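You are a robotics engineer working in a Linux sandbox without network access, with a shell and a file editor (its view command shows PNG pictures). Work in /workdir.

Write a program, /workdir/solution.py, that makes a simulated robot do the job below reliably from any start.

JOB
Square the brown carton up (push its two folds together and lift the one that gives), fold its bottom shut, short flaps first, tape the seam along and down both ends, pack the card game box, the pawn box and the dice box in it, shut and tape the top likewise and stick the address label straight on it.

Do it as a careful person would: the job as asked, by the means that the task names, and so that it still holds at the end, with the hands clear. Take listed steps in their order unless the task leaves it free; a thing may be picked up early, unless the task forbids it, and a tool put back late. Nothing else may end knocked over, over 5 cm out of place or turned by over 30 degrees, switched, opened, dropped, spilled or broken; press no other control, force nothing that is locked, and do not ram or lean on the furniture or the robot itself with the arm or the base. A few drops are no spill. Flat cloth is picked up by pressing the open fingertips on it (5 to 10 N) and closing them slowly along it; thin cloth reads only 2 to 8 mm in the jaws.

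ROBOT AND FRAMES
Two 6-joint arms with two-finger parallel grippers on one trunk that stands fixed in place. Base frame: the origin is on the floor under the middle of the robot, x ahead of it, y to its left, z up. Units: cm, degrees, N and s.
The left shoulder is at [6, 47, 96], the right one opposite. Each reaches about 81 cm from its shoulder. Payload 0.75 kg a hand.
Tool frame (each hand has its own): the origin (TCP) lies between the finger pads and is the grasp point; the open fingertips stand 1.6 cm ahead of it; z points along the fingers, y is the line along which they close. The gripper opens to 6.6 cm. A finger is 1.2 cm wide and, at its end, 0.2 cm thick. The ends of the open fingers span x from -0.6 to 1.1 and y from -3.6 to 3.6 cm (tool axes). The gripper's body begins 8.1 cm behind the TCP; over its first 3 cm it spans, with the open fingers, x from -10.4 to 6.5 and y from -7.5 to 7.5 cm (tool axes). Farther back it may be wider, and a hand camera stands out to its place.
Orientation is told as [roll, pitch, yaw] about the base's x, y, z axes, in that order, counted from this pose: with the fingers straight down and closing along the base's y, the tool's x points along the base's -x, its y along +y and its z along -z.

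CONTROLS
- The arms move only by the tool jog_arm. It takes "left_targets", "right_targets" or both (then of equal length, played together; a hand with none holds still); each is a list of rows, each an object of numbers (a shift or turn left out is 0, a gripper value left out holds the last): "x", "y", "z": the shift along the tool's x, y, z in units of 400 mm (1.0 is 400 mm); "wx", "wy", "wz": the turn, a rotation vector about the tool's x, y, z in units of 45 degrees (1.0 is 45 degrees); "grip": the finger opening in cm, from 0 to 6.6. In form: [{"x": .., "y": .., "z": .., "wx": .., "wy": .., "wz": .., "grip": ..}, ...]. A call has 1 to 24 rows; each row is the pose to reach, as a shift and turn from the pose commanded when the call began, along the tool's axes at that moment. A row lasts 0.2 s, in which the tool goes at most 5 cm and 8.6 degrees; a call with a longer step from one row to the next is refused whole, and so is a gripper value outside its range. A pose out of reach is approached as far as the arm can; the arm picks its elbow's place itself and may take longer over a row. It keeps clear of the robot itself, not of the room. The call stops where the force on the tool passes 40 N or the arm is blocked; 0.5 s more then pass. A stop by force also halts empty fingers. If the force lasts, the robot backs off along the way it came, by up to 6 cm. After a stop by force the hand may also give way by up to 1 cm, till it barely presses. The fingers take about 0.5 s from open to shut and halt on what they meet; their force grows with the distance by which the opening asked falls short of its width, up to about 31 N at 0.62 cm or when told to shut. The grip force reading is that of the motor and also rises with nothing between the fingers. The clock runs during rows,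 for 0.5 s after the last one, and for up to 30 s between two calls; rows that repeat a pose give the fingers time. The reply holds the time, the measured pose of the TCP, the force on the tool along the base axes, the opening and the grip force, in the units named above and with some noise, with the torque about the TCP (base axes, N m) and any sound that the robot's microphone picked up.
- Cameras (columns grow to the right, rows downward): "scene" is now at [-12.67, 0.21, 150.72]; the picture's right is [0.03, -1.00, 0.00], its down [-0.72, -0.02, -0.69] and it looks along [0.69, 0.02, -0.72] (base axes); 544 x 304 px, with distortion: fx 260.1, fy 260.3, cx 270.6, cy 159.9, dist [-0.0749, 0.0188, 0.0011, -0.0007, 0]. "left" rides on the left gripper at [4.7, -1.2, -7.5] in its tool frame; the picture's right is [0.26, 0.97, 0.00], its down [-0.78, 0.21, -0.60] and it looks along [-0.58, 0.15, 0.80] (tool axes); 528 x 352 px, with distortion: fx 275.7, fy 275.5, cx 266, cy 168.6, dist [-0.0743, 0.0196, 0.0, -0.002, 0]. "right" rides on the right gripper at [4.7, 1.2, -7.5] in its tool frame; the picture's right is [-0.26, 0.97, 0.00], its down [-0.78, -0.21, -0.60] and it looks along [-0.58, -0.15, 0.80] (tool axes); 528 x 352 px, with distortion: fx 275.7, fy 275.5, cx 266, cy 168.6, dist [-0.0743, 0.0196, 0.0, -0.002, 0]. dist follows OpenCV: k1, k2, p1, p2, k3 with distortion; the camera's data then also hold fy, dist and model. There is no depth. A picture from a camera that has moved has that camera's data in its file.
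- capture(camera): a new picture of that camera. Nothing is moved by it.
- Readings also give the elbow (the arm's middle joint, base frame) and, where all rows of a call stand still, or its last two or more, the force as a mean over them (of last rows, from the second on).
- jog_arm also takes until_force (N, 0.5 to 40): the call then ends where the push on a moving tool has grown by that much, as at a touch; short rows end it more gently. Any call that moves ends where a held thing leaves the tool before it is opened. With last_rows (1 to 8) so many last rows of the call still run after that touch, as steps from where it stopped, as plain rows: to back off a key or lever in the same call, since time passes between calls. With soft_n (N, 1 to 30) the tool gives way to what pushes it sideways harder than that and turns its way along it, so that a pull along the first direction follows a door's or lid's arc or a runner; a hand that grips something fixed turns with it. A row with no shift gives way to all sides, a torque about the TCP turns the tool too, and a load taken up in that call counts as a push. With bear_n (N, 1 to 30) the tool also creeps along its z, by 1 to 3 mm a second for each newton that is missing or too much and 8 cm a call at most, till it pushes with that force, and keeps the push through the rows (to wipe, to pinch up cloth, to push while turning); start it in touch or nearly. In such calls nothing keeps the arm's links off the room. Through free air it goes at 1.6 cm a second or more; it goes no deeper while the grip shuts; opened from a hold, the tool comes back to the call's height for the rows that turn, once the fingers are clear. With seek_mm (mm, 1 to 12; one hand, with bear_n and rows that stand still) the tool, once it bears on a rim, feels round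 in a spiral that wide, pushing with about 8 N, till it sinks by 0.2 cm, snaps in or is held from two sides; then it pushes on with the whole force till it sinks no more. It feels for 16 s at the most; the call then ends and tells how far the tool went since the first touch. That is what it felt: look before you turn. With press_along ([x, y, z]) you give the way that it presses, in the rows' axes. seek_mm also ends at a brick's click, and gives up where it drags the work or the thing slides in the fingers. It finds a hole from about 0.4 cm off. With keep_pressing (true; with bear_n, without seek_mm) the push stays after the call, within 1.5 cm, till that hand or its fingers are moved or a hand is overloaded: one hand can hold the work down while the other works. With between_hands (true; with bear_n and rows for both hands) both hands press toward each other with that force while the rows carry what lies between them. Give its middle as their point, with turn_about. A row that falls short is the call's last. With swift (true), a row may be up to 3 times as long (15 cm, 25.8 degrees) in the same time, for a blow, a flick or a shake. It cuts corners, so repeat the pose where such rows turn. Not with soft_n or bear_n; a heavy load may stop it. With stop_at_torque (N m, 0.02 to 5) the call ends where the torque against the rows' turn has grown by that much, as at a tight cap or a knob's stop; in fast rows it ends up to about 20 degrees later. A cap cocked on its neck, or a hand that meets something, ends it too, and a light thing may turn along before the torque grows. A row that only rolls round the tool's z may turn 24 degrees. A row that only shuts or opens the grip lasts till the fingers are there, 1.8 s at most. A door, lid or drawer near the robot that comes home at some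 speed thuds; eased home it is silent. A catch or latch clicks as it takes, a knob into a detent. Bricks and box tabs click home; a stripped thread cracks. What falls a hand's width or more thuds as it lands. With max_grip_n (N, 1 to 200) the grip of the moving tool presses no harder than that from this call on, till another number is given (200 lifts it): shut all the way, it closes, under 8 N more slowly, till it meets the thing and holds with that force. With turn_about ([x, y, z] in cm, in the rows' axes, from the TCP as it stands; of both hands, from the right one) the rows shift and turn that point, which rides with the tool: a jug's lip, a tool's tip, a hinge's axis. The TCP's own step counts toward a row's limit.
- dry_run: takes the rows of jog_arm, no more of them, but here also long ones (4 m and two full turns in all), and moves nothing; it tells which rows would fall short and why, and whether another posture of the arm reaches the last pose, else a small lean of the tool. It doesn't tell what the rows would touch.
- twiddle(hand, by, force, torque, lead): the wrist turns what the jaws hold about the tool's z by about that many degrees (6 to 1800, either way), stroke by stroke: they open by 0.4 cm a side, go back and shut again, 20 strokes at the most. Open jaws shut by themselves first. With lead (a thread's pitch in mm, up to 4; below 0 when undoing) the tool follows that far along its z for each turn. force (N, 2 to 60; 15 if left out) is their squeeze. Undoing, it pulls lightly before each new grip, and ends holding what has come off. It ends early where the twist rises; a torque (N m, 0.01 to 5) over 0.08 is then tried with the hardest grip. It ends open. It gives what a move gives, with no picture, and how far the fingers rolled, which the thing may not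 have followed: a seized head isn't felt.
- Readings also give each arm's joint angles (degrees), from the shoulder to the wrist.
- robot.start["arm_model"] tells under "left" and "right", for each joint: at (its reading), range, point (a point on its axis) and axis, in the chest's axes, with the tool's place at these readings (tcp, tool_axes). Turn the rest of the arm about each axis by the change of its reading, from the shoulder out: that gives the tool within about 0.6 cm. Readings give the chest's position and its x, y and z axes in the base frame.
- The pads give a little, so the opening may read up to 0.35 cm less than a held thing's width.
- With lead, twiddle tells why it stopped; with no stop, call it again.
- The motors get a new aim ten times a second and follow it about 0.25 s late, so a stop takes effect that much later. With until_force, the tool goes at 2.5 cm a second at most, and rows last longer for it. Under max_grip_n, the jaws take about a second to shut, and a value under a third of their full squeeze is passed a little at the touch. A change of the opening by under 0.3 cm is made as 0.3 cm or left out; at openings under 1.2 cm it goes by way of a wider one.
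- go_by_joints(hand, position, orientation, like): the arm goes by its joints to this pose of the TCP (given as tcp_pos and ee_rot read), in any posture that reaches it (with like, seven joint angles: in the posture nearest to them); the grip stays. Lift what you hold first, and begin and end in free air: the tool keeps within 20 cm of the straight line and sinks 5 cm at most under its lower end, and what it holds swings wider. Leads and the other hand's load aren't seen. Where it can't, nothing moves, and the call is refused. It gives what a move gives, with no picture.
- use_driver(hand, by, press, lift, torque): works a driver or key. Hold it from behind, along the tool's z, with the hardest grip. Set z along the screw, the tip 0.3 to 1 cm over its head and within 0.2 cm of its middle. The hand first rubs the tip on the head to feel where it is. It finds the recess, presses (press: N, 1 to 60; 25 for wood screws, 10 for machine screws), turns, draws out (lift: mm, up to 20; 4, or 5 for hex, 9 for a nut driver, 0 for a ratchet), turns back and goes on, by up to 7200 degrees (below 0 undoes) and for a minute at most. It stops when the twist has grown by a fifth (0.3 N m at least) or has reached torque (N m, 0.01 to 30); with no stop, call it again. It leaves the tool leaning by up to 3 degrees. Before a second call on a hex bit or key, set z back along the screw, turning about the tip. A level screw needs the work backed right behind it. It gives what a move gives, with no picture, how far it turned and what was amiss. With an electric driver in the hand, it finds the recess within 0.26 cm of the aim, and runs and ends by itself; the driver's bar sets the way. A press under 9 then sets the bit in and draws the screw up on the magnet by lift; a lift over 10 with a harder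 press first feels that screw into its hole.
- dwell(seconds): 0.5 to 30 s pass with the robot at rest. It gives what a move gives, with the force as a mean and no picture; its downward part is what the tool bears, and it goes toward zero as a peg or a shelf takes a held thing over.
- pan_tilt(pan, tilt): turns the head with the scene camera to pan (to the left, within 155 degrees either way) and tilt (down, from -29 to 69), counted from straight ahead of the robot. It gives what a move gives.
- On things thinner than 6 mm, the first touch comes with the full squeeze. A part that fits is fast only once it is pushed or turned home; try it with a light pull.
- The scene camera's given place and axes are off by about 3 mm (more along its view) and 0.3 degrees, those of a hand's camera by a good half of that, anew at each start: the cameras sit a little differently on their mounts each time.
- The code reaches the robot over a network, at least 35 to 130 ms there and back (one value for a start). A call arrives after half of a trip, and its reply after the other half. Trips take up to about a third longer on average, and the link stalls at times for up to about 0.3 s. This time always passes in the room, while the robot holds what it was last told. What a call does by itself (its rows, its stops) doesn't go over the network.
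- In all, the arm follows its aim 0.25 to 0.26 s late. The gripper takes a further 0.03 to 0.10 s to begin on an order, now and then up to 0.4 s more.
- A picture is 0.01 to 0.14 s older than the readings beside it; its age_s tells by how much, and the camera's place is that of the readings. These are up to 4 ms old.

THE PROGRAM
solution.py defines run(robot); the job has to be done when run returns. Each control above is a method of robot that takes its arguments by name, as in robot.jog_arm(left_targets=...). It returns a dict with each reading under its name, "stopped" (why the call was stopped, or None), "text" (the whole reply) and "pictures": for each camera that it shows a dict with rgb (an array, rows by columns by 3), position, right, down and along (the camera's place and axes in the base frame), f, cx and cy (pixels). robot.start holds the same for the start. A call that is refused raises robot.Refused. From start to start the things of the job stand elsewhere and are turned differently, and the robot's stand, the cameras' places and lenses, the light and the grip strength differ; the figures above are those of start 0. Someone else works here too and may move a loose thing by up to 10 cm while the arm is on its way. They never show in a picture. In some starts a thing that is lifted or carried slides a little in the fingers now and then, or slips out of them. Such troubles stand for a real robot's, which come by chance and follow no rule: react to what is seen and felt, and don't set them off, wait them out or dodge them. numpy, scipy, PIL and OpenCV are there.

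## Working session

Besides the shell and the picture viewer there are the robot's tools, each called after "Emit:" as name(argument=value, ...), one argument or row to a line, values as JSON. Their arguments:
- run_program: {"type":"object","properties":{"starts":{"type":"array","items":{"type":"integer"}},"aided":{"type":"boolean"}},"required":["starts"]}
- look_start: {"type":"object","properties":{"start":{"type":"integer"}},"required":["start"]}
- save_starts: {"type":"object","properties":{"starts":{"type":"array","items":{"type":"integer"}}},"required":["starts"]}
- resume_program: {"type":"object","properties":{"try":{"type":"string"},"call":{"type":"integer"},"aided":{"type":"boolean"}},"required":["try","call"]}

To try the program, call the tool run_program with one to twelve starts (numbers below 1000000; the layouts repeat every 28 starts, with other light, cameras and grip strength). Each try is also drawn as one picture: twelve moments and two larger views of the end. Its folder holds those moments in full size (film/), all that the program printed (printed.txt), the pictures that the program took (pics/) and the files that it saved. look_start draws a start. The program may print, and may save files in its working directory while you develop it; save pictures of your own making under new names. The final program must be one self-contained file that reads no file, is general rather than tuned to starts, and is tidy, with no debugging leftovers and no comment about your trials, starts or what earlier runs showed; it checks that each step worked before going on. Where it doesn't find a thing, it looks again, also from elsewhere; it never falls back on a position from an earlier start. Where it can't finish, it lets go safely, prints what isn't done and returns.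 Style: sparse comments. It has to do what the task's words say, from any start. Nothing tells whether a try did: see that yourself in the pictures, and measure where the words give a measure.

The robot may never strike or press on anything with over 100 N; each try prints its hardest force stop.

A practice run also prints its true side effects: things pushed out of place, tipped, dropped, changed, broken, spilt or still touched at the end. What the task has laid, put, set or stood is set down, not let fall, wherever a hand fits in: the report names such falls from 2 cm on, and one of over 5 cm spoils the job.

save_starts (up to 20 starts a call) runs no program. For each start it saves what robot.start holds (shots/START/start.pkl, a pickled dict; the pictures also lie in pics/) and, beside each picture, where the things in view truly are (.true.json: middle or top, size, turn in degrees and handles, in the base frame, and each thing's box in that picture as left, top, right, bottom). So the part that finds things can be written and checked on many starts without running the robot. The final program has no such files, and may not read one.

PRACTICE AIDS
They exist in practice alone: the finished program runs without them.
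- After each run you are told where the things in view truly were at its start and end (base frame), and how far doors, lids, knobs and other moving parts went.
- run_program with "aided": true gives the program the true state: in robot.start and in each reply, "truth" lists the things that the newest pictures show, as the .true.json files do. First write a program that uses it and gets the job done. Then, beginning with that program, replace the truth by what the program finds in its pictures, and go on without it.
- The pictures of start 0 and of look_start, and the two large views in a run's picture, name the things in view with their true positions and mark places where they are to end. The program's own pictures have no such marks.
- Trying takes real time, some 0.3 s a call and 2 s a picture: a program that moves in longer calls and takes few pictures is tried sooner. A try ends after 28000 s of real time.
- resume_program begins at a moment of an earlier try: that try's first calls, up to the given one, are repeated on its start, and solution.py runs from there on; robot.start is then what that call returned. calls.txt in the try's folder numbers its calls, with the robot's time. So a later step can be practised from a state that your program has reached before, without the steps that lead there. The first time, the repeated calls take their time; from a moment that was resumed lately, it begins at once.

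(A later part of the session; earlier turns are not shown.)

```bash
cd /workdir && cat src/30_board.py src/35_sight.py src/40_carton.py src/45_tape.py
```

```text
MAT = (18.4, 43.4)


def board_lines():
    """Points and tangents on the mat's 5 cm grid and, running clockwise, on its rim."""
    points, tangents, rim = [], [], []
    for axis in (0, 1):
        along = np.eye(3)[1 - axis]
        runs = np.arange(0.6 - MAT[1 - axis], MAT[1 - axis] - 0.5, 1.0)
        grid = [(c, 1, False) for c in range(-40, 41, 5) if abs(c) < MAT[axis] - 1]
        for place, way, edge in grid + [(s * MAT[axis], s * (1 - 2 * axis), True) for s in (-1, 1)]:
            points += [np.eye(3)[axis] * place + along * r for r in runs]
            tangents += [along * way] * len(runs)
            rim += [edge] * len(runs)
    return np.array(points), np.array(tangents), np.array(rim)


LINE_POINTS, LINE_TANGENTS, ON_RIM = board_lines()


def match_board(camera, board, reach):
    points = board @ LINE_POINTS
    uv, normal, rgb = camera.across(points, LINE_TANGENTS @ board.R.T, reach + 3)
    grey, sat = np.log(rgb.mean(2) + 8), saturation(rgb)

    def at(a, k):
        return a[:, 6 + k:a.shape[1] - 6 + k]

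    ridge = at(grey, 0) - np.maximum(at(grey, -6) + at(grey, -4), at(grey, 6) + at(grey, 4)) / 2
    ridge[(at(sat, 0) > 0.3) | (at(grey, 0) < np.log(45)) | (np.abs(at(grey, -6) - at(grey, 6)) > 0.12)] = 0
    edge = (at(rgb, 2) - at(rgb, -2))[..., 0] / 255
    edge[(at(sat, -6) > 0.3) | (at(grey, -6) < np.log(40)) | (at(rgb, 3)[..., 0] < 140)] = 0
    offset, height = peaks(np.where(ON_RIM[:, None], edge / 0.12, ridge / 0.03))
    found = height > 1
    return found, (uv + offset[:, None] * normal)[found], normal[found]


def fit_board(camera, board, place, x, spread, reaches):
    """Refines x so that the lines fit; place(x) gives the camera and the board."""
    for reach in reaches:
        found, seen, normal = match_board(*place(x), reach)

        def misses(x):
            moved, there = place(x)
            return np.r_[((moved.project(there @ LINE_POINTS[found]) - seen) * normal).sum(1), 2 * x / spread]

        fit = least_squares(misses, x, loss='cauchy', f_scale=max(reach / 6, 0.4), max_nfev=15)
        x = fit.x
    good = np.abs(fit.fun[:-len(x)]) < 0.5
    return x, int(good.sum()), fit.jac[:-len(x)][good]


def locate_camera(camera, board, slack):
    """The camera's true pose and its covariance from the board's lines, or None."""
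    spread = np.repeat([slack, 0.25 * slack + 0.2], 3)
    starts = [np.zeros(6)]
    if slack > 2:
        starts += [np.r_[2.3 * (np.array(s) * 2 - 1), 0, 0, 0] for s in np.ndindex(2, 2, 2)]
    reaches = (16, 9, 5, 3) if slack > 1 else (8, 4, 3)
    fits = [fit_board(camera, board, lambda x: (camera.at(camera.pose.nudged(x)), board), x, spread, reaches)
            for x in starts]
    x, count, J = max(fits, key=lambda fit: fit[1] - 20 * np.linalg.norm(fit[0][3:]))
    if count < 50 or np.abs(x / spread).max() > 4:
        return None
    return camera.pose.nudged(x), np.linalg.inv(J.T @ J / 0.5 ** 2 + np.diag(0.1 / spread ** 2))


def ground(camera, centre, half, step, z=TABLE):
    """The picture laid flat on a level: colours and points on a grid along the axes of centre."""
    a, b = np.meshgrid(*(np.arange(-h, h + 1e-6, step) for h in half), indexing='ij')
    points = centre @ np.stack([a, b, 0 * a], -1)
    points[..., 2] = z
    return camera.sample(points), points


def find_board(camera):
    """The board's pose: x away from the robot, y to the left along its length."""
    rgb, points = ground(camera, flat_pose(50, -10, 0), (60, 90), 1.0)
    grey = np.nan_to_num((saturation(rgb) < 0.22) & (rgb.mean(2) > 45)).astype(np.float32)
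    a, b = np.meshgrid(np.arange(-38, 39), np.arange(-56, 57), indexing='ij')
    best = (0, None)
    for yaw in range(-30, 31, 2):
        local = np.abs(np.stack([a, b, 0 * a], -1) @ turn(Z * yaw))
        out = np.maximum(local[..., 0] - MAT[0], local[..., 1] - MAT[1])
        shape = ((out < 0) & (out > -4)).astype(np.float32) - ((out > 0) & (out < 3))
        score = cv2.filter2D(grey, -1, shape, borderType=cv2.BORDER_CONSTANT)
        if score.max() > best[0]:
            best = (score.max(), (*points[np.unravel_index(score.argmax(), score.shape)][:2], yaw))
    if best[1] is None:
        return None
    x, count, _ = fit_board(camera, None, lambda x: (camera, flat_pose(*(best[1] + x))), np.zeros(3),
                            vec(3, 3, 3), (8, 4, 3))
    return flat_pose(*(best[1] + x)) if count > 50 else None


def likeness(camera, colour, grey):
    """For each pixel, from -1 to 1, whether it has this colour; grey is the mat's colour in this camera."""
    red, green, blue = np.moveaxis(np.log((cv2.GaussianBlur(camera.image, (0, 0), 0.5) + 10) / (grey + 10)), -1, 0)
    warm, yellow = red - green, green - blue
    lead = {'green': lambda: np.minimum(-warm - 0.14, yellow),
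            'blue': lambda: np.minimum(blue - red - 0.2, -2 * yellow - 0.08),
            'red': lambda: np.minimum(warm - 0.27, warm - 1.3 * yellow - 0.15),
            'brown': lambda: np.min([yellow + warm / 2 - 0.25, 2 * warm + 0.1, 1.3 * yellow + 0.35 - warm], 0),
            'white': lambda: np.minimum(green - 0.25, 0.75 - 3 * np.hypot(warm, yellow)) / 2}[colour]()
    return np.clip(lead / 0.12, -np.clip(camera.image.max(-1) / 15 - 0.8, 0.05, 1) if colour == 'brown' else -1, 1).astype(np.float32)


def parallelogram(corner, a, b):
    return np.array([corner, corner + a, corner + a + b, corner + b])


def box_faces(low, high):
    sides = np.diag(vec(*high) - low)
    return np.array([parallelogram(low + far * sides[k], sides[k - 1], sides[k - 2]) for k in range(3) for far in (0, 1)])


def in_view(eye, points, faces):
    """Which of the points no face hides."""
    a, b = faces[:, 1] - faces[:, 0], faces[:, 3] - faces[:, 0]
    frames = np.linalg.inv(np.stack([a, b, np.cross(a, b)], 1))
    start, rays = (eye - faces[:, :1]) @ frames, (points - eye) @ frames
    part = -start[..., 2] / (rays[..., 2] + 1e-9)
    hits = np.abs(start[..., :2] + part[..., None] * rays[..., :2] - 0.5).max(-1) < 0.495
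    return ~(hits & (part > 0) & ((1 - part) * np.linalg.norm(points - eye, axis=1) > 0.7)).any(0)


def climb(score, x, steps):
    """The values near x with the best score."""
    options = dict(initial_simplex=np.vstack([x, x + np.diag(steps)]), xatol=0.1, fatol=1.0, maxfev=45 * len(x))
    return minimize(lambda x: -score(x), x, method='Nelder-Mead', options=options).x


def search(score, guesses, steps, keep=4):
    best = max((climb(score, vec(*x), steps) for x in sorted(guesses, key=score)[-keep:]), key=score)
    return climb(score, climb(score, best, steps / 2), -steps / 5)


class Sight:
    """Judges how well a shape of one colour agrees with a picture.

    A shape is a set of four-sided faces and, for each of their edges, how plainly it should show."""
    FINE = 3

    def __init__(self, camera, evidence, hidden):
        self.camera = camera
        self.coarse = evidence * ~hidden
        self.evidence = cv2.resize(self.coarse, None, fx=self.FINE, fy=self.FINE)
        self.tones = cv2.GaussianBlur(np.log(camera.image + 25), (0, 0), 0.5)
        self.tones[hidden] = np.nan

    def cover(self, faces, margin=0):
        """The shape's silhouette and the evidence round it."""
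        uv, size = (self.camera.project(faces) + 0.5) * self.FINE - 0.5, np.array(self.evidence.shape[::-1])
        low = np.clip(uv.min((0, 1)).astype(int) - margin, 0, size - 1)
        high = np.clip(uv.max((0, 1)).astype(int) + margin + 2, low + 1, size)
        mask = np.zeros((high - low)[::-1], np.uint8)
        for face in np.round((uv - low) * 16).astype(np.int32):
            cv2.fillConvexPoly(mask, face, 1, shift=4)
        return mask, self.evidence[low[1]:high[1], low[0]:high[0]]

    def edges(self, faces, weights):
        """Length in pixels and strength, from 0 to 1, of the pieces of edge that are in view."""
        starts, runs = faces[weights > 0], (np.roll(faces, -1, 1) - faces)[weights > 0]
        points = (starts[:, None] + runs[:, None] * np.linspace(0.07, 0.93, 8)[:, None]).reshape(-1, 3)
        uv = self.camera.project(points)
        along = np.repeat(uv[7::8] - uv[::8], 8, 0) / 7
        length = np.linalg.norm(along, axis=1) + 1e-6
        normal = 0.8 * along[:, ::-1] * (1, -1) / length[:, None]
        step = np.linalg.norm(np.subtract(*self.camera.pixels([uv + normal, uv - normal], self.tones)), axis=1)
        shown = in_view(self.camera.pose.p, points, faces) & ~np.isnan(step)
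        return (length * np.repeat(weights[weights > 0], 8))[shown], step[shown] / (step[shown] + 0.3)

    def score(self, faces, weights):
        mask, evidence = self.cover(faces)
        length, strength = self.edges(faces, weights)
        return cv2.mean(evidence, mask)[0] * cv2.countNonZero(mask) / self.FINE ** 2 + 2.5 * length @ (strength - 0.15)

    def quality(self, faces):
        """How much more of the colour there is inside the shape than just outside, less for what doesn't show."""
        centimetre = self.FINE * self.camera.f[0] / np.linalg.norm(faces.mean((0, 1)) - self.camera.pose.p)
        mask, evidence = self.cover(faces, int(1.5 * centimetre))
        away = cv2.distanceTransform(1 - mask, cv2.DIST_L2, 3) / centimetre
        inside, outside = (evidence[part & (np.abs(evidence) > 0.52)] > 0 for part in (mask > 0, (away > 0.5) & (away < 1.4)))
        if not len(inside) or not len(outside):
            return 0.0
        shown = (evidence[mask > 0] != 0).mean() * np.isfinite(self.camera.sample(faces)).mean()
        return inside.mean() - outside.mean() - (1 - shown) ** 2

    def patches(self, board, z, size, count=4):
        """Where, on this level over the board, the colour is most like a patch of this size."""
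        points = ground(self.camera, board, np.add(MAT, 12), 0.5, z)[1]
        colour = np.nan_to_num(self.camera.sample(points, self.coarse)).clip(0)
        response = cv2.GaussianBlur(colour, (0, 0), 0.7 * size) - cv2.GaussianBlur(colour, (0, 0), 1.4 * size)
        tops = (response == cv2.dilate(response, np.ones((11, 11)))) & (response > 0.08)
        return points[tops][np.argsort(-response[tops])[:count]]


LONG, WIDE, HIGH, FLAP, CARD = 22.0, 16.0, 10.0, 8.0, 0.4
FAR_END, NEAR_END, LEFT_SIDE, RIGHT_SIDE = range(4)
ENDS, LONG_SIDES = (FAR_END, NEAR_END), (LEFT_SIDE, RIGHT_SIDE)
LYING = np.array([[0.0, 0, 1], [1, 0, 0], [0, 1, 0]])


class Carton:
    """Its frame lies in the middle of the tube: x along the seam, z toward the end that is worked on."""

    def __init__(self, pose, angle=90.0, flaps=(0, 0, 0, 0), sealed=False):
        self.pose, self.angle, self.flaps, self.sealed = pose, angle, vec(*flaps), sealed

    @classmethod
    def lying(cls, base, angle):
        """Lying on a long wall; the base frame is under the middle of that wall, with x along the tube."""
        return cls(base @ Pose((0, -WIDE / 2 * cosd(angle), CARD + WIDE / 2 * sind(angle)), LYING), angle)

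    @classmethod
    def standing(cls, x, y, yaw, angle, flaps=(0, 0, 0, 0), sealed=False):
        return cls(flat_pose(x, y, yaw, TABLE + HIGH / 2 + 0.05 + (CARD / 2 if sealed else FLAP)), angle, flaps, sealed)

    @property
    def upright(self):
        return self.pose.R[2, 2] > 0.7

    @property
    def base(self):
        return self.pose @ Carton.lying(Pose(), self.angle).pose.inv()

    @property
    def rim(self):
        return self.pose @ Pose(Z * HIGH / 2)

    def other_end(self):
        return Carton(self.pose @ Pose(R=turn(180 * X)), 180 - self.angle)

    def wall(self, side):
        """Middle of the wall's inner face, half its length, its direction and its outward normal."""
        slant, sign = vec(-cosd(self.angle), sind(self.angle), 0), 1 - 2 * (side % 2)
        if side >= LEFT_SIDE:
            return sign * slant * WIDE / 2, LONG / 2, X, sign * Y
        return sign * X * LONG / 2, WIDE / 2, slant, sign * np.cross(slant, Z)

    def flap(self, side, angle, end=1):
        """Middle of the flap's hinge, the way to its free edge and its outward normal."""
        middle, _, _, normal = self.wall(side)
        hinge = middle + normal * CARD / 2 + end * Z * (HIGH / 2 + (0.04 if side >= LEFT_SIDE else -0.3))
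        return hinge, end * Z * cosd(angle) - normal * sind(angle), normal * cosd(angle) + end * Z * sind(angle)

    def shape(self):
        faces, weights = [], []
        for side, angle in enumerate(self.flaps):
            (_, half, along, normal), (hinge, way, _) = self.wall(side), self.flap(side, angle)
            span, corner = along * (2 * half + CARD), hinge - along * (half + CARD / 2)
            foot = -Z * (hinge[2] + HIGH / 2 + (CARD / 2 if self.sealed else FLAP))
            covered = side < LEFT_SIDE and min(self.flaps[2:]) > 70
            faces += [parallelogram(corner + normal * CARD / 4, span, foot), parallelogram(corner, span, way * FLAP)]
            weights += [(min(abs(angle) / 30, 1), 0.5, 1, 0.5), vec(0, 0.6, side < LEFT_SIDE or angle < 84, 0.6) * (not covered)]
        return self.pose @ np.array(faces), np.array(weights)

    def block(self):
        x, y = LONG / 2 + CARD + WIDE / 2 * abs(cosd(self.angle)), CARD + WIDE / 2 * sind(self.angle)
        below, above = CARD if self.sealed else FLAP, max(CARD, FLAP * cosd(self.flaps).max())
        return Block(self.pose, (-x, -y, -HIGH / 2 - below), (x, y, HIGH / 2 + above))


# The gun's frame: the origin in the roller, x from the handle to the roller, y toward the roll.
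GUN_TILT, GUN_PIVOT = 45, vec(-19.3, 3.35, 0)
GUN_OUTLINE = np.array([(x, y, z) for x, y in ((1, -1), (0, 3), (-7, 10), (-14, 10), (-12, 0.5)) for z in (-2.9, 2.7)]
                       + [(-29.5, 3.35, 0)])
WALL_ROLL, TOP_ROLL = 12.6, 1.5


def gun_grip(tilt):
    """The tool in the gun's frame once the gun has swung by this angle in the fingers."""
    return tip((-18.7, 3.35, -1.7), turn(180 * Z) @ DOWN).turned(-tilt * Y, vec(-18.7, 0, -1.3))


GUN_GRIP = gun_grip(GUN_TILT + 2)


def tipped(gun, angle):
    """The tool's pose when it has raised the lying gun about its nose by this angle."""
    return gun.turned(gun.R @ Y * angle, gun @ vec(1.0, -0.5, -2.9)) @ gun_grip(angle)


def gun_at(x, z, slope, y=0.0):
    """The gun in the frame on the carton's top, whose x runs along the seam away from the robot."""
    axes = np.column_stack([vec(cosd(slope), 0, -sind(slope)), vec(sind(slope), 0, cosd(slope)), -Y])
    return Pose((x, y, z), axes)


class Strip:
    """Lays tape with the held gun; the rip of the roll tells that it sticks."""

    def __init__(self, body, top):
        self.body, self.arm, self.top = body, body.right, top
        self.skew = self.slide = self.aside = self.lean = 0.0
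        self.forces = {'far': 4.8, 'top': 4.8, 'near': 5.4}

    def held(self, skew):
        return GUN_GRIP.turned(-Z * skew, GUN_PIVOT).shifted(-X * self.slide)

    def roller(self, skew=None):
        return (self.top.inv() @ self.arm.pose @ self.held(self.skew if skew is None else skew).inv()).p

    def go(self, x, z, slope, push=np.zeros(3), speed=4):
        self.arm.contact = self.held(self.skew).inv().p
        pose = self.top @ gun_at(x, z, slope, self.aside + self.lean) @ self.held(self.skew)
        self.body.move(self.arm, pose, speed=speed, push={self.arm: self.top.R @ push})
        TR(self, push) #dev

    @staticmethod
    def place(face, along):
        """Where the roller stands on this face, the gun's slope there, and the face's normal."""
        if face == 'top':
            return along, TOP_ROLL, 73 + 0.7 * along, Z
        return (WALL_ROLL, along, 95, X) if face == 'far' else (-WALL_ROLL, along, 24, -X)

    def hover(self, face, along, gap, speed=4):
        x, z, slope, normal = self.place(face, along)
        self.skew = self.lean = 0.0
        self.go(x + gap * normal[0], z + gap * normal[2], slope, speed=speed)

    def press(self, face, along, force):
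        """Rolls there under this force, and learns from the touch how the gun has given way in the fingers."""
        x, z, slope, normal = self.place(face, along)
        self.go(x, z, slope, -force * normal)
        if face == 'far':
            self.skew = min(np.arange(-3, 16, 0.25), key=lambda skew: abs(self.roller(skew)[0] - x))
        else:
            self.slide = np.clip(self.slide + (self.roller() - (x, 0, z)) @ normal, -2, 2)
        self.lean = np.clip(self.lean + 0.6 * (self.aside - self.roller()[1]), -0.6, 0.6)

    def land(self, face, along):
        self.hover(face, along, 0.6)
        self.body.settle(self.arm)
        self.press(face, along, 3)
        self.press(face, along, self.forces[face])

    def roll(self, face, behind, along):
        """Rolls on to this place and tells whether tape has come, if need be under more force."""
        if behind != along:
            self.body.heard('rip')
            self.press(face, along, self.forces[face])
        if self.body.heard('rip'):
            return True
        for more in (0.8, 1.6):
            self.press(face, along, self.forces[face] + more)
            if self.body.heard('rip'):
                self.forces[face] = min(self.forces[face] + more, 6.5)
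                return True
        return False

    def stick(self, face, behind, along):
        """Lays the tape up to this place; where none comes, the roller is off the seam and tries to either side."""
        middle, first = self.aside, behind == along
        for shift in (0, -0.9, 0.9, -1.9, 1.9):
            if shift:
                self.hover(face, along, 1.0)
                self.aside = middle + shift
                self.hover(face, behind, 1.0)
                self.land(face, behind)
            if self.roll(face, behind, along):
                self.aside += 0.4 * first * np.sign(shift)
                return
        raise Failed('the tape has not stuck all along')

    def run(self, face, stations, halfway=None):
        self.body.heard('rip')
        self.land(face, stations[0])
        for k, along in enumerate(stations):
            self.stick(face, stations[max(k - 1, 0)], along)
            if k == 2 and halfway:
                halfway()
        P(face, f'f{self.forces[face]:.1f} sk{self.skew:.0f} sl{self.slide:.1f} y{self.aside:.1f}', *ROLL); ROLL.clear() #dev
        self.hover(face, stations[-1], 1.2)

    def leave(self):
        """Takes the gun from wherever it is to the carton's right."""
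        gun = self.top.inv() @ self.arm.goal @ GUN_GRIP.inv()
        out = gun.shifted(X * np.sign(gun.p[0]) * 2 * (gun.p[2] < 1 and abs(gun.p[0]) > 11))
        up = out.shifted(Z * max(0, 4 - gun.p[2]))
        self.body.move(self.arm, *(self.top @ pose @ GUN_GRIP for pose in (out, up, gun_at(0.7 * gun.p[0], 6, 75, -22))), speed=12)
```

```bash
cd /workdir && cat src/50_station.py
```

```text
BOXES = {'card game box': vec(9.0, 5.6, 2.2), 'pawn box': vec(7.0, 5.2, 3.0), 'dice box': vec(5.8, 4.0, 2.0)}
COLOURS = {'tape gun': 'blue', 'label': 'white', 'card game box': 'green', 'pawn box': 'blue', 'dice box': 'red',
           'carton': 'brown'}
# For each rigid thing: how high its frame lies over the board, and its corners in that frame.
BOUNDS = {'tape gun': (2.9, (-29.5, -1.2, -2.9), (1.2, 11.4, 2.7)), 'label': (7.5, (-5.7, -3.8, -0.05), (5.7, 3.8, 0)),
          **{name: (0, size * (-0.5, -0.5, 0), size * (0.5, 0.5, 1)) for name, size in BOXES.items()}}


def coloured_shape(name):
    """Faces and edge weights of the part of a thing that has its colour: of the gun, the handle and the hub."""
    if name != 'tape gun':
        return box_faces(*BOUNDS[name][1:]), np.full((6, 4), 0.25 if name == 'label' else 0.5)
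    hub = [vec(-10.5, 6, 2.6) + 3.7 * np.array([0 * X, *(heading(a + b) for b in (0, 22.5, 45))]) for a in range(0, 360, 45)]
    return np.vstack([box_faces((-29.5, 2.1, -1.6), (-16.5, 4.6, 1.6)), hub]), np.array([[0.5] * 4] * 6 + [[0, 1, 1, 0]] * 8)


class Station(Body):
    """Finds the things on the board and keeps track of them."""

    def look(self, arm, slack=0.7, learn=True):
        """A picture of this hand's camera, placed by the board's lines where they show."""
        camera = self.picture(arm.name).at(arm.camera_pose())
        found = locate_camera(camera, self.board, slack)
        if found is None:
            return camera
        if learn:
            arm.learn(*found)
        expected = np.diag(np.repeat([0.6 * slack, 0.3 * slack], 3) ** 2)
        change = expected @ np.linalg.solve(expected + found[1], found[0].minus(arm.camera_pose()))
        return camera.at(arm.camera_pose().nudged(change))

    def park(self, *arms):
        for arm in arms:
            pose = Pose((24, 52 * arm.side, 108), DOWN)
            if np.linalg.norm(pose.p - arm.goal.p) > 2:
                self.reach(arm, pose)

    def views(self, arms):
        """Pictures of the board, from the head and then from the hands that are free to move."""
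        self.park(*arms)
        yield self.picture('scene')
        yield self.picture('scene')
        for arm in arms:
            for y in (28, 8) if arm is self.left else (-42, -18):
                self.reach(arm, Pose((30, y, 112), DOWN), grip=6.6)
                yield self.look(arm)
            self.park(arm)

    def get_bearings(self):
        for arm in self.arms:
            self.jump(arm, arm.solve(Pose((30, 38 * arm.side, 108), DOWN), arm.joints)[0])
        self.park(*self.arms)
        for pan, tilt in ((-12, 50), (0, 45), (-25, 55)):
            self.take(self.robot.pan_tilt(pan=pan, tilt=tilt))
            self.backdrop = self.picture('scene')
            self.board = find_board(self.backdrop)
            if self.board:
                break
        else:
            raise Failed('the packing board was not found')
        self.things['leaflet'] = Block(self.board, (24, -60, 0), (60, 60, 26))
        views = {self.right: [((40, -42, 100), (0, 20, 0)), ((45, -30, 97), (20, 0, 90)), ((40, -18, 99), (10, -5, -50))],
                 self.left: [((36, 22, 100), (-10, 20, 0)), ((45, 22, 99), (-5, 0, -90)), ((40, 16, 99), (-25, 0, 40))]}
        for k in range(3):
            self.drive({arm: [Pose(poses[k][0], from_rpy(poses[k][1]))] for arm, poses in views.items()}, spin=40)
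            for arm in views:
                self.look(arm, slack=(3, 1.5, 1.5)[k])
        for arm in views:
            if np.sqrt(np.diag(arm.doubt)[:6]).max() > 1.5:
                raise Failed(f'the {arm.name} camera could not be placed on the board')

    def hidden(self, camera):
        """The pixels that the robot may cover."""
        solids = []
        for arm in self.arms:
            if camera.name == arm.name:
                solids += [arm.pose @ finger_points(arm.opening, side, 0.15) for side in (-1, 1)]
            elif camera.name == 'scene':
                points, radii = arm.hull(arm.joints + arm.errors[:6])
                solids += [arm.pose @ HAND, *(arm.pose @ finger_points(arm.opening, side, 0.5) for side in (-1, 1))]
                solids += [middle + 5 * np.vstack([camera.pose.R.T, -camera.pose.R.T]) for middle in points[radii > 0]]
        return camera.covered(solids)

    def sight(self, camera, name):
        mat = self.board @ (np.random.default_rng(0).uniform(-1, 1, (3000, 3)) * (*MAT, 0))
        colours = np.nan_to_num(camera.sample(mat))
        colours = colours[(saturation(colours) < 0.3) & (colours.min(1) > 40)]
        grey = np.median(colours, 0) if len(colours) > 20 else np.full(3, 110.0)
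        evidence = likeness(camera, COLOURS[name], grey)
        if name == 'carton' and camera.name == 'scene':
            # Wood is brown too, so beside the mat only what has changed counts.
            change = cv2.GaussianBlur(np.log((camera.image + 10) / (self.backdrop.image + 10)), (0, 0), 0.7)
            change = np.linalg.norm(change - np.median(change, (0, 1)), axis=-1)
            wood = likeness(self.backdrop, 'brown', grey) > -0.5
            wood &= ~camera.covered([Block(self.board, (-MAT[0], -MAT[1], 0), (*MAT, 0)).points()])
            evidence[wood] = np.minimum(evidence, np.clip(4 * change - 0.8, -0.5, 0.5))[wood]
        if name == 'carton' and 'tape gun' in self.things:
            evidence[camera.covered([Block(self.things['tape gun'].pose, (-16, 0, -2.9), (-5, 12, 2.7)).points()])] *= 0.1
        if name == 'pawn box' and 'tape gun' in self.things:
            parts = np.split(self.things['tape gun'].pose @ coloured_shape('tape gun')[0].reshape(-1, 3), [24])
            evidence[cv2.dilate(camera.covered(parts).astype(np.uint8), np.ones((5, 5))) > 0] = -1
        return Sight(camera, evidence, self.hidden(camera))

    def note(self, name, pose):
        self.things[name] = Block(pose, *BOUNDS[name][1:])
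        if name == 'label':
            self.things['feeder'] = Block(pose, (-3.4, -6, -7.5), (8.6, 6, 0))

    def locate(self, camera, name, near=None):
        """The pose of a thing that lies level, near a given one or anywhere on the board; None if it doesn't show."""
        sight, (faces, weights) = self.sight(camera, name), coloured_shape(name)
        if near:
            faces, weights, z = faces[:6], weights[:6], near.p[2]
            groups = [[(*near.p[:2], near.yaw + yaw) for yaw in (range(-90, 90, 15) if name in BOXES else [0])]]
        else:
            middle, z = faces[:6].mean((0, 1)), TABLE + BOUNDS[name][0]
            groups = [[(*(p - turn(Z * yaw) @ middle)[:2], yaw) for yaw in range(-90, 270 if name == 'tape gun' else 90, 15)]
                      for p in sight.patches(self.board, z + middle[2], np.ptp(faces[:6], axis=(0, 1))[:2].mean())]
        fits = [flat_pose(*search(lambda x: sight.score(flat_pose(*x, z) @ faces, weights), guesses, vec(0.7, 0.7, 7)), z)
                for guesses in groups]
        if name == 'label' and not near:
            # Unlike a patch of sun, the label has the black front of its feeder under it.
            fits = [pose for pose in fits if camera.sample(pose @ np.linspace((-3.4, -3, -5), (-3.4, 3, -5), 9)).mean() < 55]
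        pose = max(fits, key=lambda pose: sight.quality(pose @ faces), default=None)
        self.seen = (sight.quality(pose @ faces), sight, (pose @ faces, weights)) if pose else (0, sight, None) #dev
        return pose if pose and sight.quality(pose @ faces) > (0.45 if near else 0.8 if name == 'label' else 0.65) else None

    def find(self, name, arms=None, camera=None):
        """Looks whether the thing is still where it was, and else for its new place."""
        was = self.things[name].pose if name in self.things else None
        for camera in itertools.chain([camera] if camera else [], self.views(self.arms if arms is None else arms)):
            pose = was and self.locate(camera, name, was)
            if pose and np.linalg.norm(pose.p - was.p) < 1.2:
                return
            pose = self.locate(camera, name)
            TP(self, name, pose) #dev
            if pose:
                return self.note(name, pose)
        raise Failed(f'the {name} was not found')

    def lookout(self, arm, target, axes, then=()):
        """Brings the hand, turned about as the axes are, to where its camera has the target in full view."""
        poses = []
        for tilt, distance in itertools.product((10, 0, -15, 25), (22, 27)):
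            upright = aim(-Z, axes[:, 1]) @ turn(-Y * tilt)
            poses.append(tip(target, upright, arm.eye @ (distance * Z)))
        costs = [self.effort(arm, [pose, *then[:1]]) + arm.best_track([pose, *then])[1] / 2 + k for k, pose in enumerate(poses)]
        self.reach(arm, poses[np.argmin(costs)], then, grip=6.6)

    def confirm(self, arm, name, close=False):
        """The exact pose of a thing that this hand's camera has to see about where it was."""
        was, middle = self.things[name].pose, coloured_shape(name)[0][:6].mean((0, 1))
        pose = self.locate(self.picture(arm.name).at(arm.camera_pose()) if close else self.look(arm), name, was)
        TP(self, name, pose) #dev
        if pose:
            self.note(name, pose)
        slack = 0.8 if close else 2
        if not pose or np.linalg.norm(pose @ middle - was @ middle) > slack or abs(pose.minus(was)[2]) > 10 * slack:
            raise Failed(f'the {name} has moved')
        return pose

    def expect(self, carton, *maybe):
        """Notes how the carton should be now, and how else it may be if the step has failed."""
        self.carton, self.maybe, self.things['carton'] = carton, maybe, carton.block()
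        return carton

    def locate_carton(self, camera, like, sides=()):
        """Score and state of a carton that lies or stands as the given one does; fits the flaps of these sides."""
        sight, flaps = self.sight(camera, 'carton'), like.flaps.copy()
        frame, steps = like.pose if like.upright else like.base, vec(1, 1, 4, 5)
        play = 2.4 if like.sealed or min(flaps[:2]) > 55 else 65
        expected = vec(*frame.p[:2], frame.yaw, like.angle)

        def made(x):
            if like.upright:
                return Carton.standing(*x[:3], np.clip(x[3], 90 - play, 90 + play), flaps, like.sealed)
            return Carton.lying(flat_pose(*x[:3]), np.clip(x[3], 2, 135))

        def score(x):
            surprise = np.r_[5 * np.tanh((x - expected) / steps / 3), 7 * np.tanh((flaps - like.flaps) / 20)]
            return sight.score(*made(x).shape()) - surprise @ surprise

        def flap_score(side, angle):
            flaps[side] = angle
            return score(x)

        x = search(score, expected + np.array(list(itertools.product((-1.2, 0, 1.2), repeat=4))) * steps, steps)
        if sight.quality(made(x).shape()[0]) < 0.75 or np.abs((x - expected) / steps).max() > 2:
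            angles = {like.angle, 90 - play * 0.6, 90 + play * 0.6} if like.upright else (4, 30, 55, 80)
            guesses = [(*(self.board @ vec(a, b, 0))[:2], frame.yaw + yaw, angle) for a in range(-16, 13, 4)
                       for b in range(-20, 25, 4) for yaw in range(-45, 46, 15) for angle in angles]
            x = max(x, search(score, guesses, 2 * steps), key=score)
        for side in 2 * sides:
            flaps[side] = max(range(-9, 112 if side in ENDS else 91, 3), key=lambda angle: flap_score(side, angle))
            x = climb(score, x, steps / 2)
        self.seen = sight.quality(made(x).shape()[0]), sight, made(x).shape() #dev
        return (score(x), made(x)) if sight.quality(made(x).shape()[0]) > 0.5 else (-np.inf, None)

    def see_carton(self, sides=(), arms=None):
        self.things['carton'] = self.carton.block()
        for camera in self.views(self.arms if arms is None else arms):
            fits = [self.locate_carton(camera, like, sides) for like in (self.carton, *self.maybe)]
            carton = max(fits, key=lambda fit: fit[0])[1]
            if self.maybe: P('  scores', [round(f[0], 0) for f in fits]); self.locate_carton(camera, carton or self.carton) #dev
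            carton = TS(self, carton, carton or self.carton, sides) #dev
            if carton:
                return self.expect(carton)
        raise Failed('the carton was not found')

    def shows_inside(self, name):
        """Whether the right hand's camera sees this box in the open carton; glare may hide it from one place."""
        arm, top = self.right, self.carton.rim.shifted(FLAP * Z)
        for eye in ((-5, 0, 15), (3, 3, 15)):
            poses = [top @ Pose(R=turn(Z * way)) @ tip(eye, pointing(0, 112), arm.eye.p) for way in (0, 180)]
            self.reach(arm, min(poses, key=lambda pose: self.effort(arm, [pose])), grip=6.6)
            camera = self.picture(arm.name).at(arm.camera_pose())
            inside = camera.covered([Block(self.carton.pose, (-10, -7.5, 0), (10, 7.5, 0)).points()])
            inside &= (camera.image.max(-1) > 45) & ~self.hidden(camera)
            count = (self.sight(camera, name).coarse[inside] > -0.9).sum()
            P('  inside', count); INSIDE(self) #dev
            if count > 300:
                return True
        return False

    def fallen_in(self, name):
        """Looks for a box that has left the hand, and tells whether it is in the carton."""
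        if self.shows_inside(name):
            return True
        self.find(name)
        if self.carton.block().distance(self.things[name].pose.p + Z) < 0:
            del self.things[name]
        return name not in self.things

    def watch_carton(self, sides=(), slack=1.2):
        """Looks at the carton past the hands, which stay where they are; it has to be about as expected."""
        seen = self.locate_carton(self.picture('scene'), self.carton, sides)[1]
        seen = TS(self, seen, self.carton, sides) #dev
        miss = (seen or self.carton).pose.minus(self.carton.pose)
        if np.linalg.norm(miss[3:]) > slack or abs(miss[2]) > 5 * slack:
            raise Failed('the carton has moved')
        return seen or self.carton

    def survey(self):
        self.get_bearings()
        camera = next(self.views(self.arms))
        for name in BOUNDS:
            self.find(name, camera=camera)
        self.gun_home = self.things['tape gun'].pose
        self.expect(Carton.lying(self.board, 2))
        self.see_carton()

    def spot(self, azimuth, y=-14):
        """Where the carton can stand, turned this way, nearest to where the hands work best."""
        others = [block.points(4) for name, block in self.things.items() if name in (*BOUNDS, 'feeder')]

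        def cost(pose):
            room = Carton(pose).block().distance(np.vstack([*others, np.zeros(3)])).min()
            overhang = max(0, -10.5 - (self.board.inv() @ pose.p)[0])
            return np.hypot(1.5 * (pose.p[0] - 43), pose.p[1] - y) + 5 * max(0, 2.5 - room) + 5 * overhang

        return min((flat_pose(a, b, azimuth) for a in range(39, 50) for b in range(y - 8, y + 11)), key=cost)
```

```bash
cd /workdir && sed -n 1,340p src/60_steps.py
```

```text
# For each box: how high over the board it is let go in the carton, and how far the hand is rolled there.
STOWAGE = {'card game box': (1.3, 9), 'pawn box': (1.3, -9), 'dice box': (4.2, -9)}
LABEL_PLACE = Pose((0, 3.6, CARD / 2))


def gap(angle):
    """The fingers' opening on a flap at this angle; it narrows to keep clear of the flap opposite."""
    return np.interp(angle, (45, 75), (2.6, 1.3))


def lever(angle):
    """How far from its hinge a flap at this angle is pushed."""
    return np.interp(angle, (45, 90), (6.0, 5.2))


def pinch(x, z):
    """The hand that holds the label's free end, in the frame of the label as it lies flat."""
    return tip((x, 0, z), aim(heading(0, 25), -Z))


PEEL = [pinch(-4.4, 1.1), pinch(-4.2, 2), pinch(-3.4, 4.2), pinch(-2.2, 6.6), pinch(-2.2, 12)]


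class Job(Station):
    def insist(self, step, sides=(), tries=4):
        """Does a step; where it fails, clears the hands, looks anew and does it again."""
        for attempt in range(tries):
            try:
                if attempt:
                    self.let_go()
                    self.see_carton(sides)
                return step()
            except Failed as trouble:
                if attempt == tries - 1:
                    raise
                print(f'{trouble}; trying again')
                TROUBLE(self) #dev

    def closed_in(self, way):
        """How much nearer to each other the hands have come than they were sent, along this way from left to right."""
        return sum(arm.side * (arm.pose.p - arm.goal.p) @ way for arm in self.arms)

    def square_up(self, forces):
        """Pushes the folds together, lifts the right one and bends it on past square, against the spring-back."""
        left, right = self.arms
        start, first, force = self.carton.base, self.carton.angle if self.carton.angle > 7 else 2, next(forces)
        across = start.R @ Y
        shift = min(max(start.p[1] + 17, 6), (self.board.inv() @ start.p)[1] + 9)

        def base(angle):
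            return start.shifted(-across * np.interp(angle, (45, 60, 75, 88), (0, min(shift, 7), min(shift, 12), shift)))

        def stop(angle, lean, off=0.0, up=0.0):
            tilt = np.interp(angle, (15, 45, 60, 75, 88), (22, 28, 35, 40, 44))
            axes = turn(Z * lean[0]) @ turn(-Y * lean[1]) @ aim(heading(-90, 90 - tilt), X)
            touch = vec(-2.5, LONG / 2 + 0.3 + off, 1.1 * sind(tilt) + angle / 90 + up)
            return base(angle) @ tip(touch, axes, (-0.55, 0, 1.6))

        def lift(angle, off=0.0, up=0.0):
            tilt = np.interp(angle, (30, 70, 100, 150), (3.5, 10, 10, 4))
            touch = vec(-2.5, 6.5 - LONG / 2 - WIDE * cosd(angle) - off, 2 * CARD + WIDE * sind(angle) + up)
            return base(angle) @ tip(touch, from_rpy((tilt, 0, 0)), (0, 3.3, 1.6))

        def press(angle, squeeze, down=0.0, up=0.0):
            self.drive({left: [stop(min(angle, 88), lean)], right: [lift(angle, up=up)]}, speed=2 + angle / 20,
                       push={left: -squeeze * across, right: squeeze * across - down * Z})
            if angle in (8, 15): S(left, right); TC(self) #dev
            if self.closed_in(-across) > 2.2:
                raise Failed('the fold slipped off the fingers')

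        def stops(lean):
            return [stop(0, lean, -3, 6), stop(0, lean, 1.6, 1), *(stop(angle, lean) for angle in (0, 45, 60, 75, 88)),
                    stop(88, lean, 4, 1), stop(88, lean, 5, 7)]

        lean = min(itertools.product((0, 15, 30), range(0, 31, 5)),
                   key=lambda lean: sum(lean) / 4 + self.effort(left, stops(lean), 'carton', *BOXES))
        P('shift', shift, 'lean', lean) #dev
        self.reach(right, lift(first, 1, 7), [lift(angle) for angle in (first, 45, 90, 135)], grip=6.6)
        self.reach(left, stop(0, lean, -3, 6), stops(lean), grip=0)
        self.watch_carton()
        self.drive({left: [stop(0, lean, -3, 1.1), stop(0, lean, 1.6, 1.1), stop(0, lean, 1, 0.2)],
                    right: [lift(first, 1, 3), lift(first, 1, 1), lift(first, 0.8, -0.15)]}, speed=5)
        press(first, force, up=-0.15)
        for angle, squeeze in ((8, force), (15, force), (30, 9), (45, 7), (60, 5), (75, 4), (88, 4)):
            if angle > first:
                press(angle, squeeze)
        self.expect(Carton.lying(base(88), 100))
        self.drive({left: [stop(88, lean, 4, 1)], right: [lift(100, up=0.4)]}, speed=5, push={right: 2 * across - 8 * Z})
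        self.move(left, stop(88, lean, 5, 7))
        self.park(left)
        self.move(right, *(lift(angle, up=0.6) for angle in (110, 120, 128, 136)), speed=6, push={right: 1.5 * across - 6 * Z})
        self.take(self.robot.dwell(seconds=8))
        self.move(right, *(lift(angle, up=0.6) for angle in (120, 105, 95)), speed=8)
        self.move(right, *(lift(angle, up=0.8) for angle in (85, 75)), lift(70, 1, 5), speed=3)
        self.expect(Carton.lying(base(88), 80))
        if self.see_carton().angle < 66:
            raise Failed('the carton has sprung back')

    def stand_up(self, spot):
        """Stands the lying tube on its far end, by the upper long flap of the near one."""
        if self.carton.upright:
            return
        arm, was = self.right, self.carton.other_end()
        goal = Carton.standing(*spot.p[:2], spot.yaw, was.angle)
        hinge, along, normal = was.flap(RIGHT_SIDE, 0)

        def carried(part, up, nearer):
            tilt = min(90, 126 * part)
            x, y, _ = was.pose.p + (goal.pose.p - was.pose.p) * min(1, 2 * part) - X * nearer * sind(180 * part)
            axes = turn(Z * (spot.yaw - was.pose.yaw) * part) @ was.pose.R @ turn(X * tilt)
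            return Pose((x, y, TABLE + (HIGH / 2 + FLAP) * sind(tilt) + (WIDE / 2 + CARD) * cosd(tilt) + up), axes)

        def way(slant, nearer):
            grip = tip(hinge + along * 5.5 + X * sind(slant), aim(X * sind(slant) - along * cosd(slant), -normal))
            return [was.pose @ grip.shifted(along * back) for back in (7, 0)] + [
                carried(part, up, nearer) @ grip for part, up in ((0, 2.5), *((k / 7, 6) for k in range(1, 7)), (1, 2), (1, 0))]

        poses = arm.easiest(way(slant, nearer) for slant in (10, 20, 0) for nearer in (0, 4, 8))
        self.reach(arm, poses[0], poses[1:], grip=4)
        self.watch_carton()
        self.move(arm, poses[1], speed=6)
        self.seize(arm, 'carton', 0.1, 0.7)
        self.expect(goal, self.carton)
        arm.load = (0.08, 10 * Z)
        self.move(arm, *poses[2:-1], speed=8)
        arm.load = (0.0, np.zeros(3))
        self.move(arm, poses[-1], speed=3)
        self.release(arm, 4)
        self.move(arm, poses[-1].shifted(5 * Z), speed=8)
        if not self.see_carton().upright:
            raise Failed('the carton has not stayed up')

    def swivel(self, spot):
        """Brings the standing carton to the spot and turns it, by a long flap."""
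        arm = self.right

        def hand(rim, up=0.0):
            return rim @ tip((0, -WIDE / 2 - CARD / 2, 5.5 + up), aim(-Z, Y))

        for _ in range(4):
            was = self.carton
            goal = Carton.standing(*spot.p[:2], spot.yaw, was.angle, was.flaps, was.sealed)
            miss = goal.pose.minus(was.pose)
            if abs(miss[2]) < 5 and np.linalg.norm(miss[3:]) < 2 or max(was.flaps[2:]) > 20:
                return
            way = [hand(was.rim.toward(goal.rim, t), 1.5) for t in np.linspace(0, 1, 7)]
            way = arm.either_way([hand(was.rim, 5), hand(was.rim), *way, hand(goal.rim), hand(goal.rim, 5)])
            self.reach(arm, way[0], way[1:], grip=4)
            self.watch_carton()
            self.move(arm, way[1], speed=8)
            self.seize(arm, 'carton', 0.1, 0.7)
            self.expect(goal, *([was] if abs(miss[2]) > 45 else []))
            self.move(arm, *way[2:-2], speed=8)
            self.move(arm, way[-2], speed=3)
            self.release(arm, 4)
            self.move(arm, way[-1], speed=8)
            self.see_carton()
        raise Failed('the carton could not be turned')

    def fold_short_flaps(self):
        """Both at once and with the pads' edges, a little toward the sharp corners, which also squares the tube."""
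        self.swivel(self.spot(-60))
        carton = self.carton

        def hand(arm, angle, off=0.0, up=0.0):
            side, squared = NEAR_END if arm is self.left else FAR_END, np.interp(angle, (0, 30), (carton.angle, 90))
            hinge, along, normal = Carton(Pose(), squared).flap(side, angle)
            _, _, slant, outward = Carton(Pose(), squared).wall(side)
            dip = np.interp(angle, (0, 20, 35, 50, 70, 90, 130), (55, 70, 73, 67, 57, 55, 63))
            dip = min(dip, 65) if arm is self.left else dip
            touch = hinge + along * lever(angle) + normal * (CARD / 2 + off) + up * Z
            touch += slant * arm.side * np.clip(0.075 * (90 - carton.angle), -1.3, 1.3)
            return carton.pose @ tip(touch, aim(-outward * cosd(dip) - Z * sind(dip), Z), (0, -gap(angle) / 2, 1.6))

        for arm in (self.right, self.left):
            self.reach(arm, hand(arm, 0, 3, 3), [hand(arm, angle) for angle in (0, 20, 35, 60, 90, 118)], grip=gap(0))
        self.watch_carton()
        self.drive({arm: [hand(arm, 0, 1)] for arm in self.arms}, speed=8)
        for angle, inward, down in ((8, 1.5, 0), (20, 3, 0.5), (35, 4, 2), (50, 3.5, 3), (70, 2, 4), (90, 0, 5), (118, -1, 5)):
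            self.drive({arm: [hand(arm, angle)] for arm in self.arms}, speed=4, grip=gap(angle), firm=True,
                       push={arm: carton.pose.R @ vec(arm.side * inward, 0, -down) for arm in self.arms})
            if angle in (20,): TC(self) #dev
            if angle == 35:
                self.carton = Carton(carton.pose, 90, np.maximum(carton.flaps, (35, 35, 0, 0)), carton.sealed)
                if abs(self.watch_carton(slack=3).angle - 90) > 25:
                    raise Failed('the carton is giving way sideways')
        self.drive({arm: [hand(arm, 90), hand(arm, 70), hand(arm, 70, 3, 3)] for arm in self.arms}, speed=6)
        self.carton.flaps[:2] = 60
        if min(self.see_carton(ENDS).flaps[:2]) < 35:
            raise Failed('a short flap is still up')

    def crease(self, side):
        """Squeezes a short flap against its wall until it stays below the rim."""
        if abs(self.carton.pose.yaw + 60) > 12 or np.linalg.norm((self.carton.pose.p - self.spot(-60).p)[:2]) > 3:
            self.swivel(self.spot(-60))
        arm, carton = self.right, self.carton
        middle, _, slant, normal = carton.wall(side)

        def hand(up):
            return carton.rim @ tip(middle - 1.7 * normal + 2 * slant + up * Z, pointing(180 - carton.angle, 76))

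        self.reach(arm, hand(9.5), [hand(-4.1)], grip=6.6)
        self.watch_carton()
        self.move(arm, hand(-4.1), speed=7)
        self.grip(arm, 2.0)
        self.take(self.robot.dwell(seconds=10))
        P('crease', arm.opening, arm.squeeze) #dev
        if arm.squeeze < 1.5:
            raise Failed('the fingers missed a short flap')
        self.grip(arm, 6.6)
        self.move(arm, hand(9.5), speed=10)
        carton.flaps[side] = 94
        self.see_carton()

    def fold_long_flaps(self):
        """Folds both at once; the left hand then holds them down."""
        self.swivel(self.spot(-32))
        rest = {self.left: self.carton.flaps[LEFT_SIDE], self.right: self.carton.flaps[RIGHT_SIDE]}

        def hand(arm, angle, off=0.0, up=0.0):
            angle, out = max(angle, rest[arm] - 15), CARD / 2 + off
            x = -1.5 - arm.side * np.interp(angle, (35, 70), (0, 2))
            y = arm.side * ((WIDE + CARD) / 2 - lever(angle) * sind(angle) + out * cosd(angle))
            z = lever(angle) * cosd(angle) + out * sind(angle) + up
            if arm is self.left:
                return self.carton.rim @ tip((x, y, z), aim(heading(-50, 45), Y), (0.5, gap(angle) / 2, 1.6))
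            return self.carton.rim @ tip((x, y, z), aim(heading(90, 48), Y), (0, -gap(angle) / 2, 1.6))

        for arm in (self.right, self.left):
            self.reach(arm, hand(arm, 0, 2, 4), [hand(arm, angle) for angle in (0, 35, 70, 90)], grip=gap(0))
        self.watch_carton()
        self.drive({arm: [hand(arm, 0, 1)] for arm in self.arms}, speed=8)
        for angle, inward, down in ((8, 1.5, 0), (20, 3, 0.5), (35, 4, 2), (50, 4, 3), (70, 3, 5), (90, 1, 8)):
            self.drive({arm: [hand(arm, angle)] for arm in self.arms}, speed=4, grip=gap(angle), firm=True,
                       push={arm: self.carton.pose.R @ vec(0, -arm.side * inward, -down)
                             for arm in self.arms if angle >= rest[arm]})
            self.carton.flaps[2:] = np.maximum(self.carton.flaps[2:], angle)
            if angle == 35 and max(rest.values()) < 35:
                self.carton = self.watch_carton(LONG_SIDES, slack=4)
                if min(self.carton.flaps[2:]) < 15:
                    raise Jammed('a long flap is stuck against a short one')
        TC(self) #dev
        self.hold(self.carton.rim @ tip((-5.3, 0.4, 0.2), pointing(-45, 45), (0.55, 0, 1.6)), grip=6.6)
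        self.move(self.right, self.right.goal.shifted(self.carton.pose.R @ vec(0, -4, 5)), speed=8)
        S(self.left) #dev
        if self.see_carton([RIGHT_SIDE], [self.right]).flaps[RIGHT_SIDE] < 72:
            raise Failed('a long flap has sprung up')
        self.carton.flaps[2:] = 90

    def hold(self, pose, **options):
        self.move(self.left, pose, speed=5, push={self.left: -12 * Z}, **options)

    def tidy_gun(self):
        """Where the gun has got out of its place, draws it back there with its nose trailing."""
        arm = self.right

        def way():
            gun = self.things['tape gun'].pose
            grips = [gun_grip(0) @ Pose(R=turn(Z * roll)) for roll in (0, 180)]
            grips = [grip.turned(Y * lean, grip @ (1.6 * Z)) for grip in grips for lean in (0, -25, 25)]
            guns = [gun.shifted(8 * Z), gun, *(gun.toward(self.gun_home, t).shifted(Z) for t in np.linspace(0, 1, 5)),
                    self.gun_home, self.gun_home.shifted(8 * Z)]
            return min(([pose @ grip for pose in guns] for grip in grips),
                       key=lambda poses: self.effort(arm, poses, 'tape gun') + 60 * poses[0].R[2, 2])

        self.find('tape gun', [arm])
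        away = self.gun_home.inv() @ self.things['tape gun'].pose
        if abs(away.yaw) < 14 and np.linalg.norm(away @ GUN_PIVOT - GUN_PIVOT) < 3.5:
            return
        poses = way()
        self.lookout(arm, poses[1].p, poses[1].R, poses)
        self.confirm(arm, 'tape gun')
        poses = way()
        self.reach(arm, poses[0], poses[1:], grip=5.5)
        self.move(arm, poses[1], speed=6)
        self.seize(arm, 'tape gun', 1.7, 3.2, 12)
        self.move(arm, *poses[2:-1], speed=6)
        self.release(arm, 5.5)
        self.note('tape gun', self.gun_home)
        self.move(arm, poses[-1], speed=8)
        self.find('tape gun', [arm])

    def take_gun(self):
        """Grips the handle lightly, lets the gun swing down in the fingers and then holds it fast."""
        arm = self.right

        def way(twist, nearer):
            gun = self.things['tape gun'].pose
            askew, eased = gun.turned(Z * twist, gun @ GUN_PIVOT), gun.turned(Z * twist) @ Pose(-nearer * X)
            poses = [tipped(askew, 0), tipped(askew, 3)] + [tipped(eased, angle) for angle in np.linspace(5, GUN_TILT, 6)]
            return [poses[0].shifted(8 * Z), *poses, poses[-1].shifted(6 * Z - 2 * X)]

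        def easiest():
            """At the end of the wrist's roll or of the arm's reach, the gun is first turned or drawn nearer a little."""
            best = min(itertools.product(range(-12, 13, 4), range(0, 10, 3)),
                       key=lambda easing: arm.best_track(way(*easing))[1] + 2 * abs(easing[0]) + easing[1])
            P('gun', best) #dev
            return way(*best)

        self.tidy_gun()
        poses = easiest()
        self.reach(arm, poses[0], poses[1:], grip=6.6)
        self.gun_taken = self.confirm(arm, 'tape gun')
        self.gun_way = easiest()
        self.reach(arm, self.gun_way[0], self.gun_way[1:])
        self.move(arm, self.gun_way[1].shifted(4.5 * Z), speed=8, grip=5.5)
        self.settle(arm)
        self.picture(arm.name) #dev
        self.move(arm, self.gun_way[1], speed=6)
        self.seize(arm, 'tape gun', 1.7, 3.2, 12)
        del self.things['tape gun']
        arm.load = (0.2, GUN_GRIP.inv() @ vec(-15, 4.5, 0))
        self.move(arm, *self.gun_way[2:-1], speed=6)
        self.grip(arm, 0)
        arm.load, arm.cargo = (0.35, GUN_GRIP.inv() @ vec(-12, 4.5, 0)), GUN_GRIP.inv() @ GUN_OUTLINE
        self.move(arm, self.gun_way[-1], speed=8)
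        aside = np.r_[-14, arm.goal_joints[1:]]
        self.way_back = [np.r_[aside[:5], -65], aside, arm.goal_joints]
        self.glide(arm, aside, self.way_back[0])

    def return_gun(self):
        arm = self.right
        self.glide(arm, *self.way_back)
        self.move(arm, self.gun_way[-2].shifted(0.2 * Z), speed=6)
        arm.load, arm.cargo = (0.2, GUN_GRIP.inv() @ vec(-15, 4.5, 0)), np.zeros((0, 3))
        self.grip(arm, 0, 12)
        self.move(arm, *self.gun_way[-3:0:-1], speed=6)
        self.release(arm, 5.5)
        self.note('tape gun', self.gun_taken)
        self.move(arm, arm.goal.shifted(9 * Z), speed=8)

    def lay_tape(self, strip):
        def make_way():
            beside = strip.top @ tip((0, 6.4, 0.2), pointing(-60, 38), (0.55, 0, 1.6))
            self.move(self.left, self.left.goal.shifted(2 * Z), beside.shifted(2 * Z), grip=4, speed=10)
            self.hold(beside)

        self.move(self.right, strip.top @ gun_at(16, -3, 90, -14) @ GUN_GRIP, speed=12)
```

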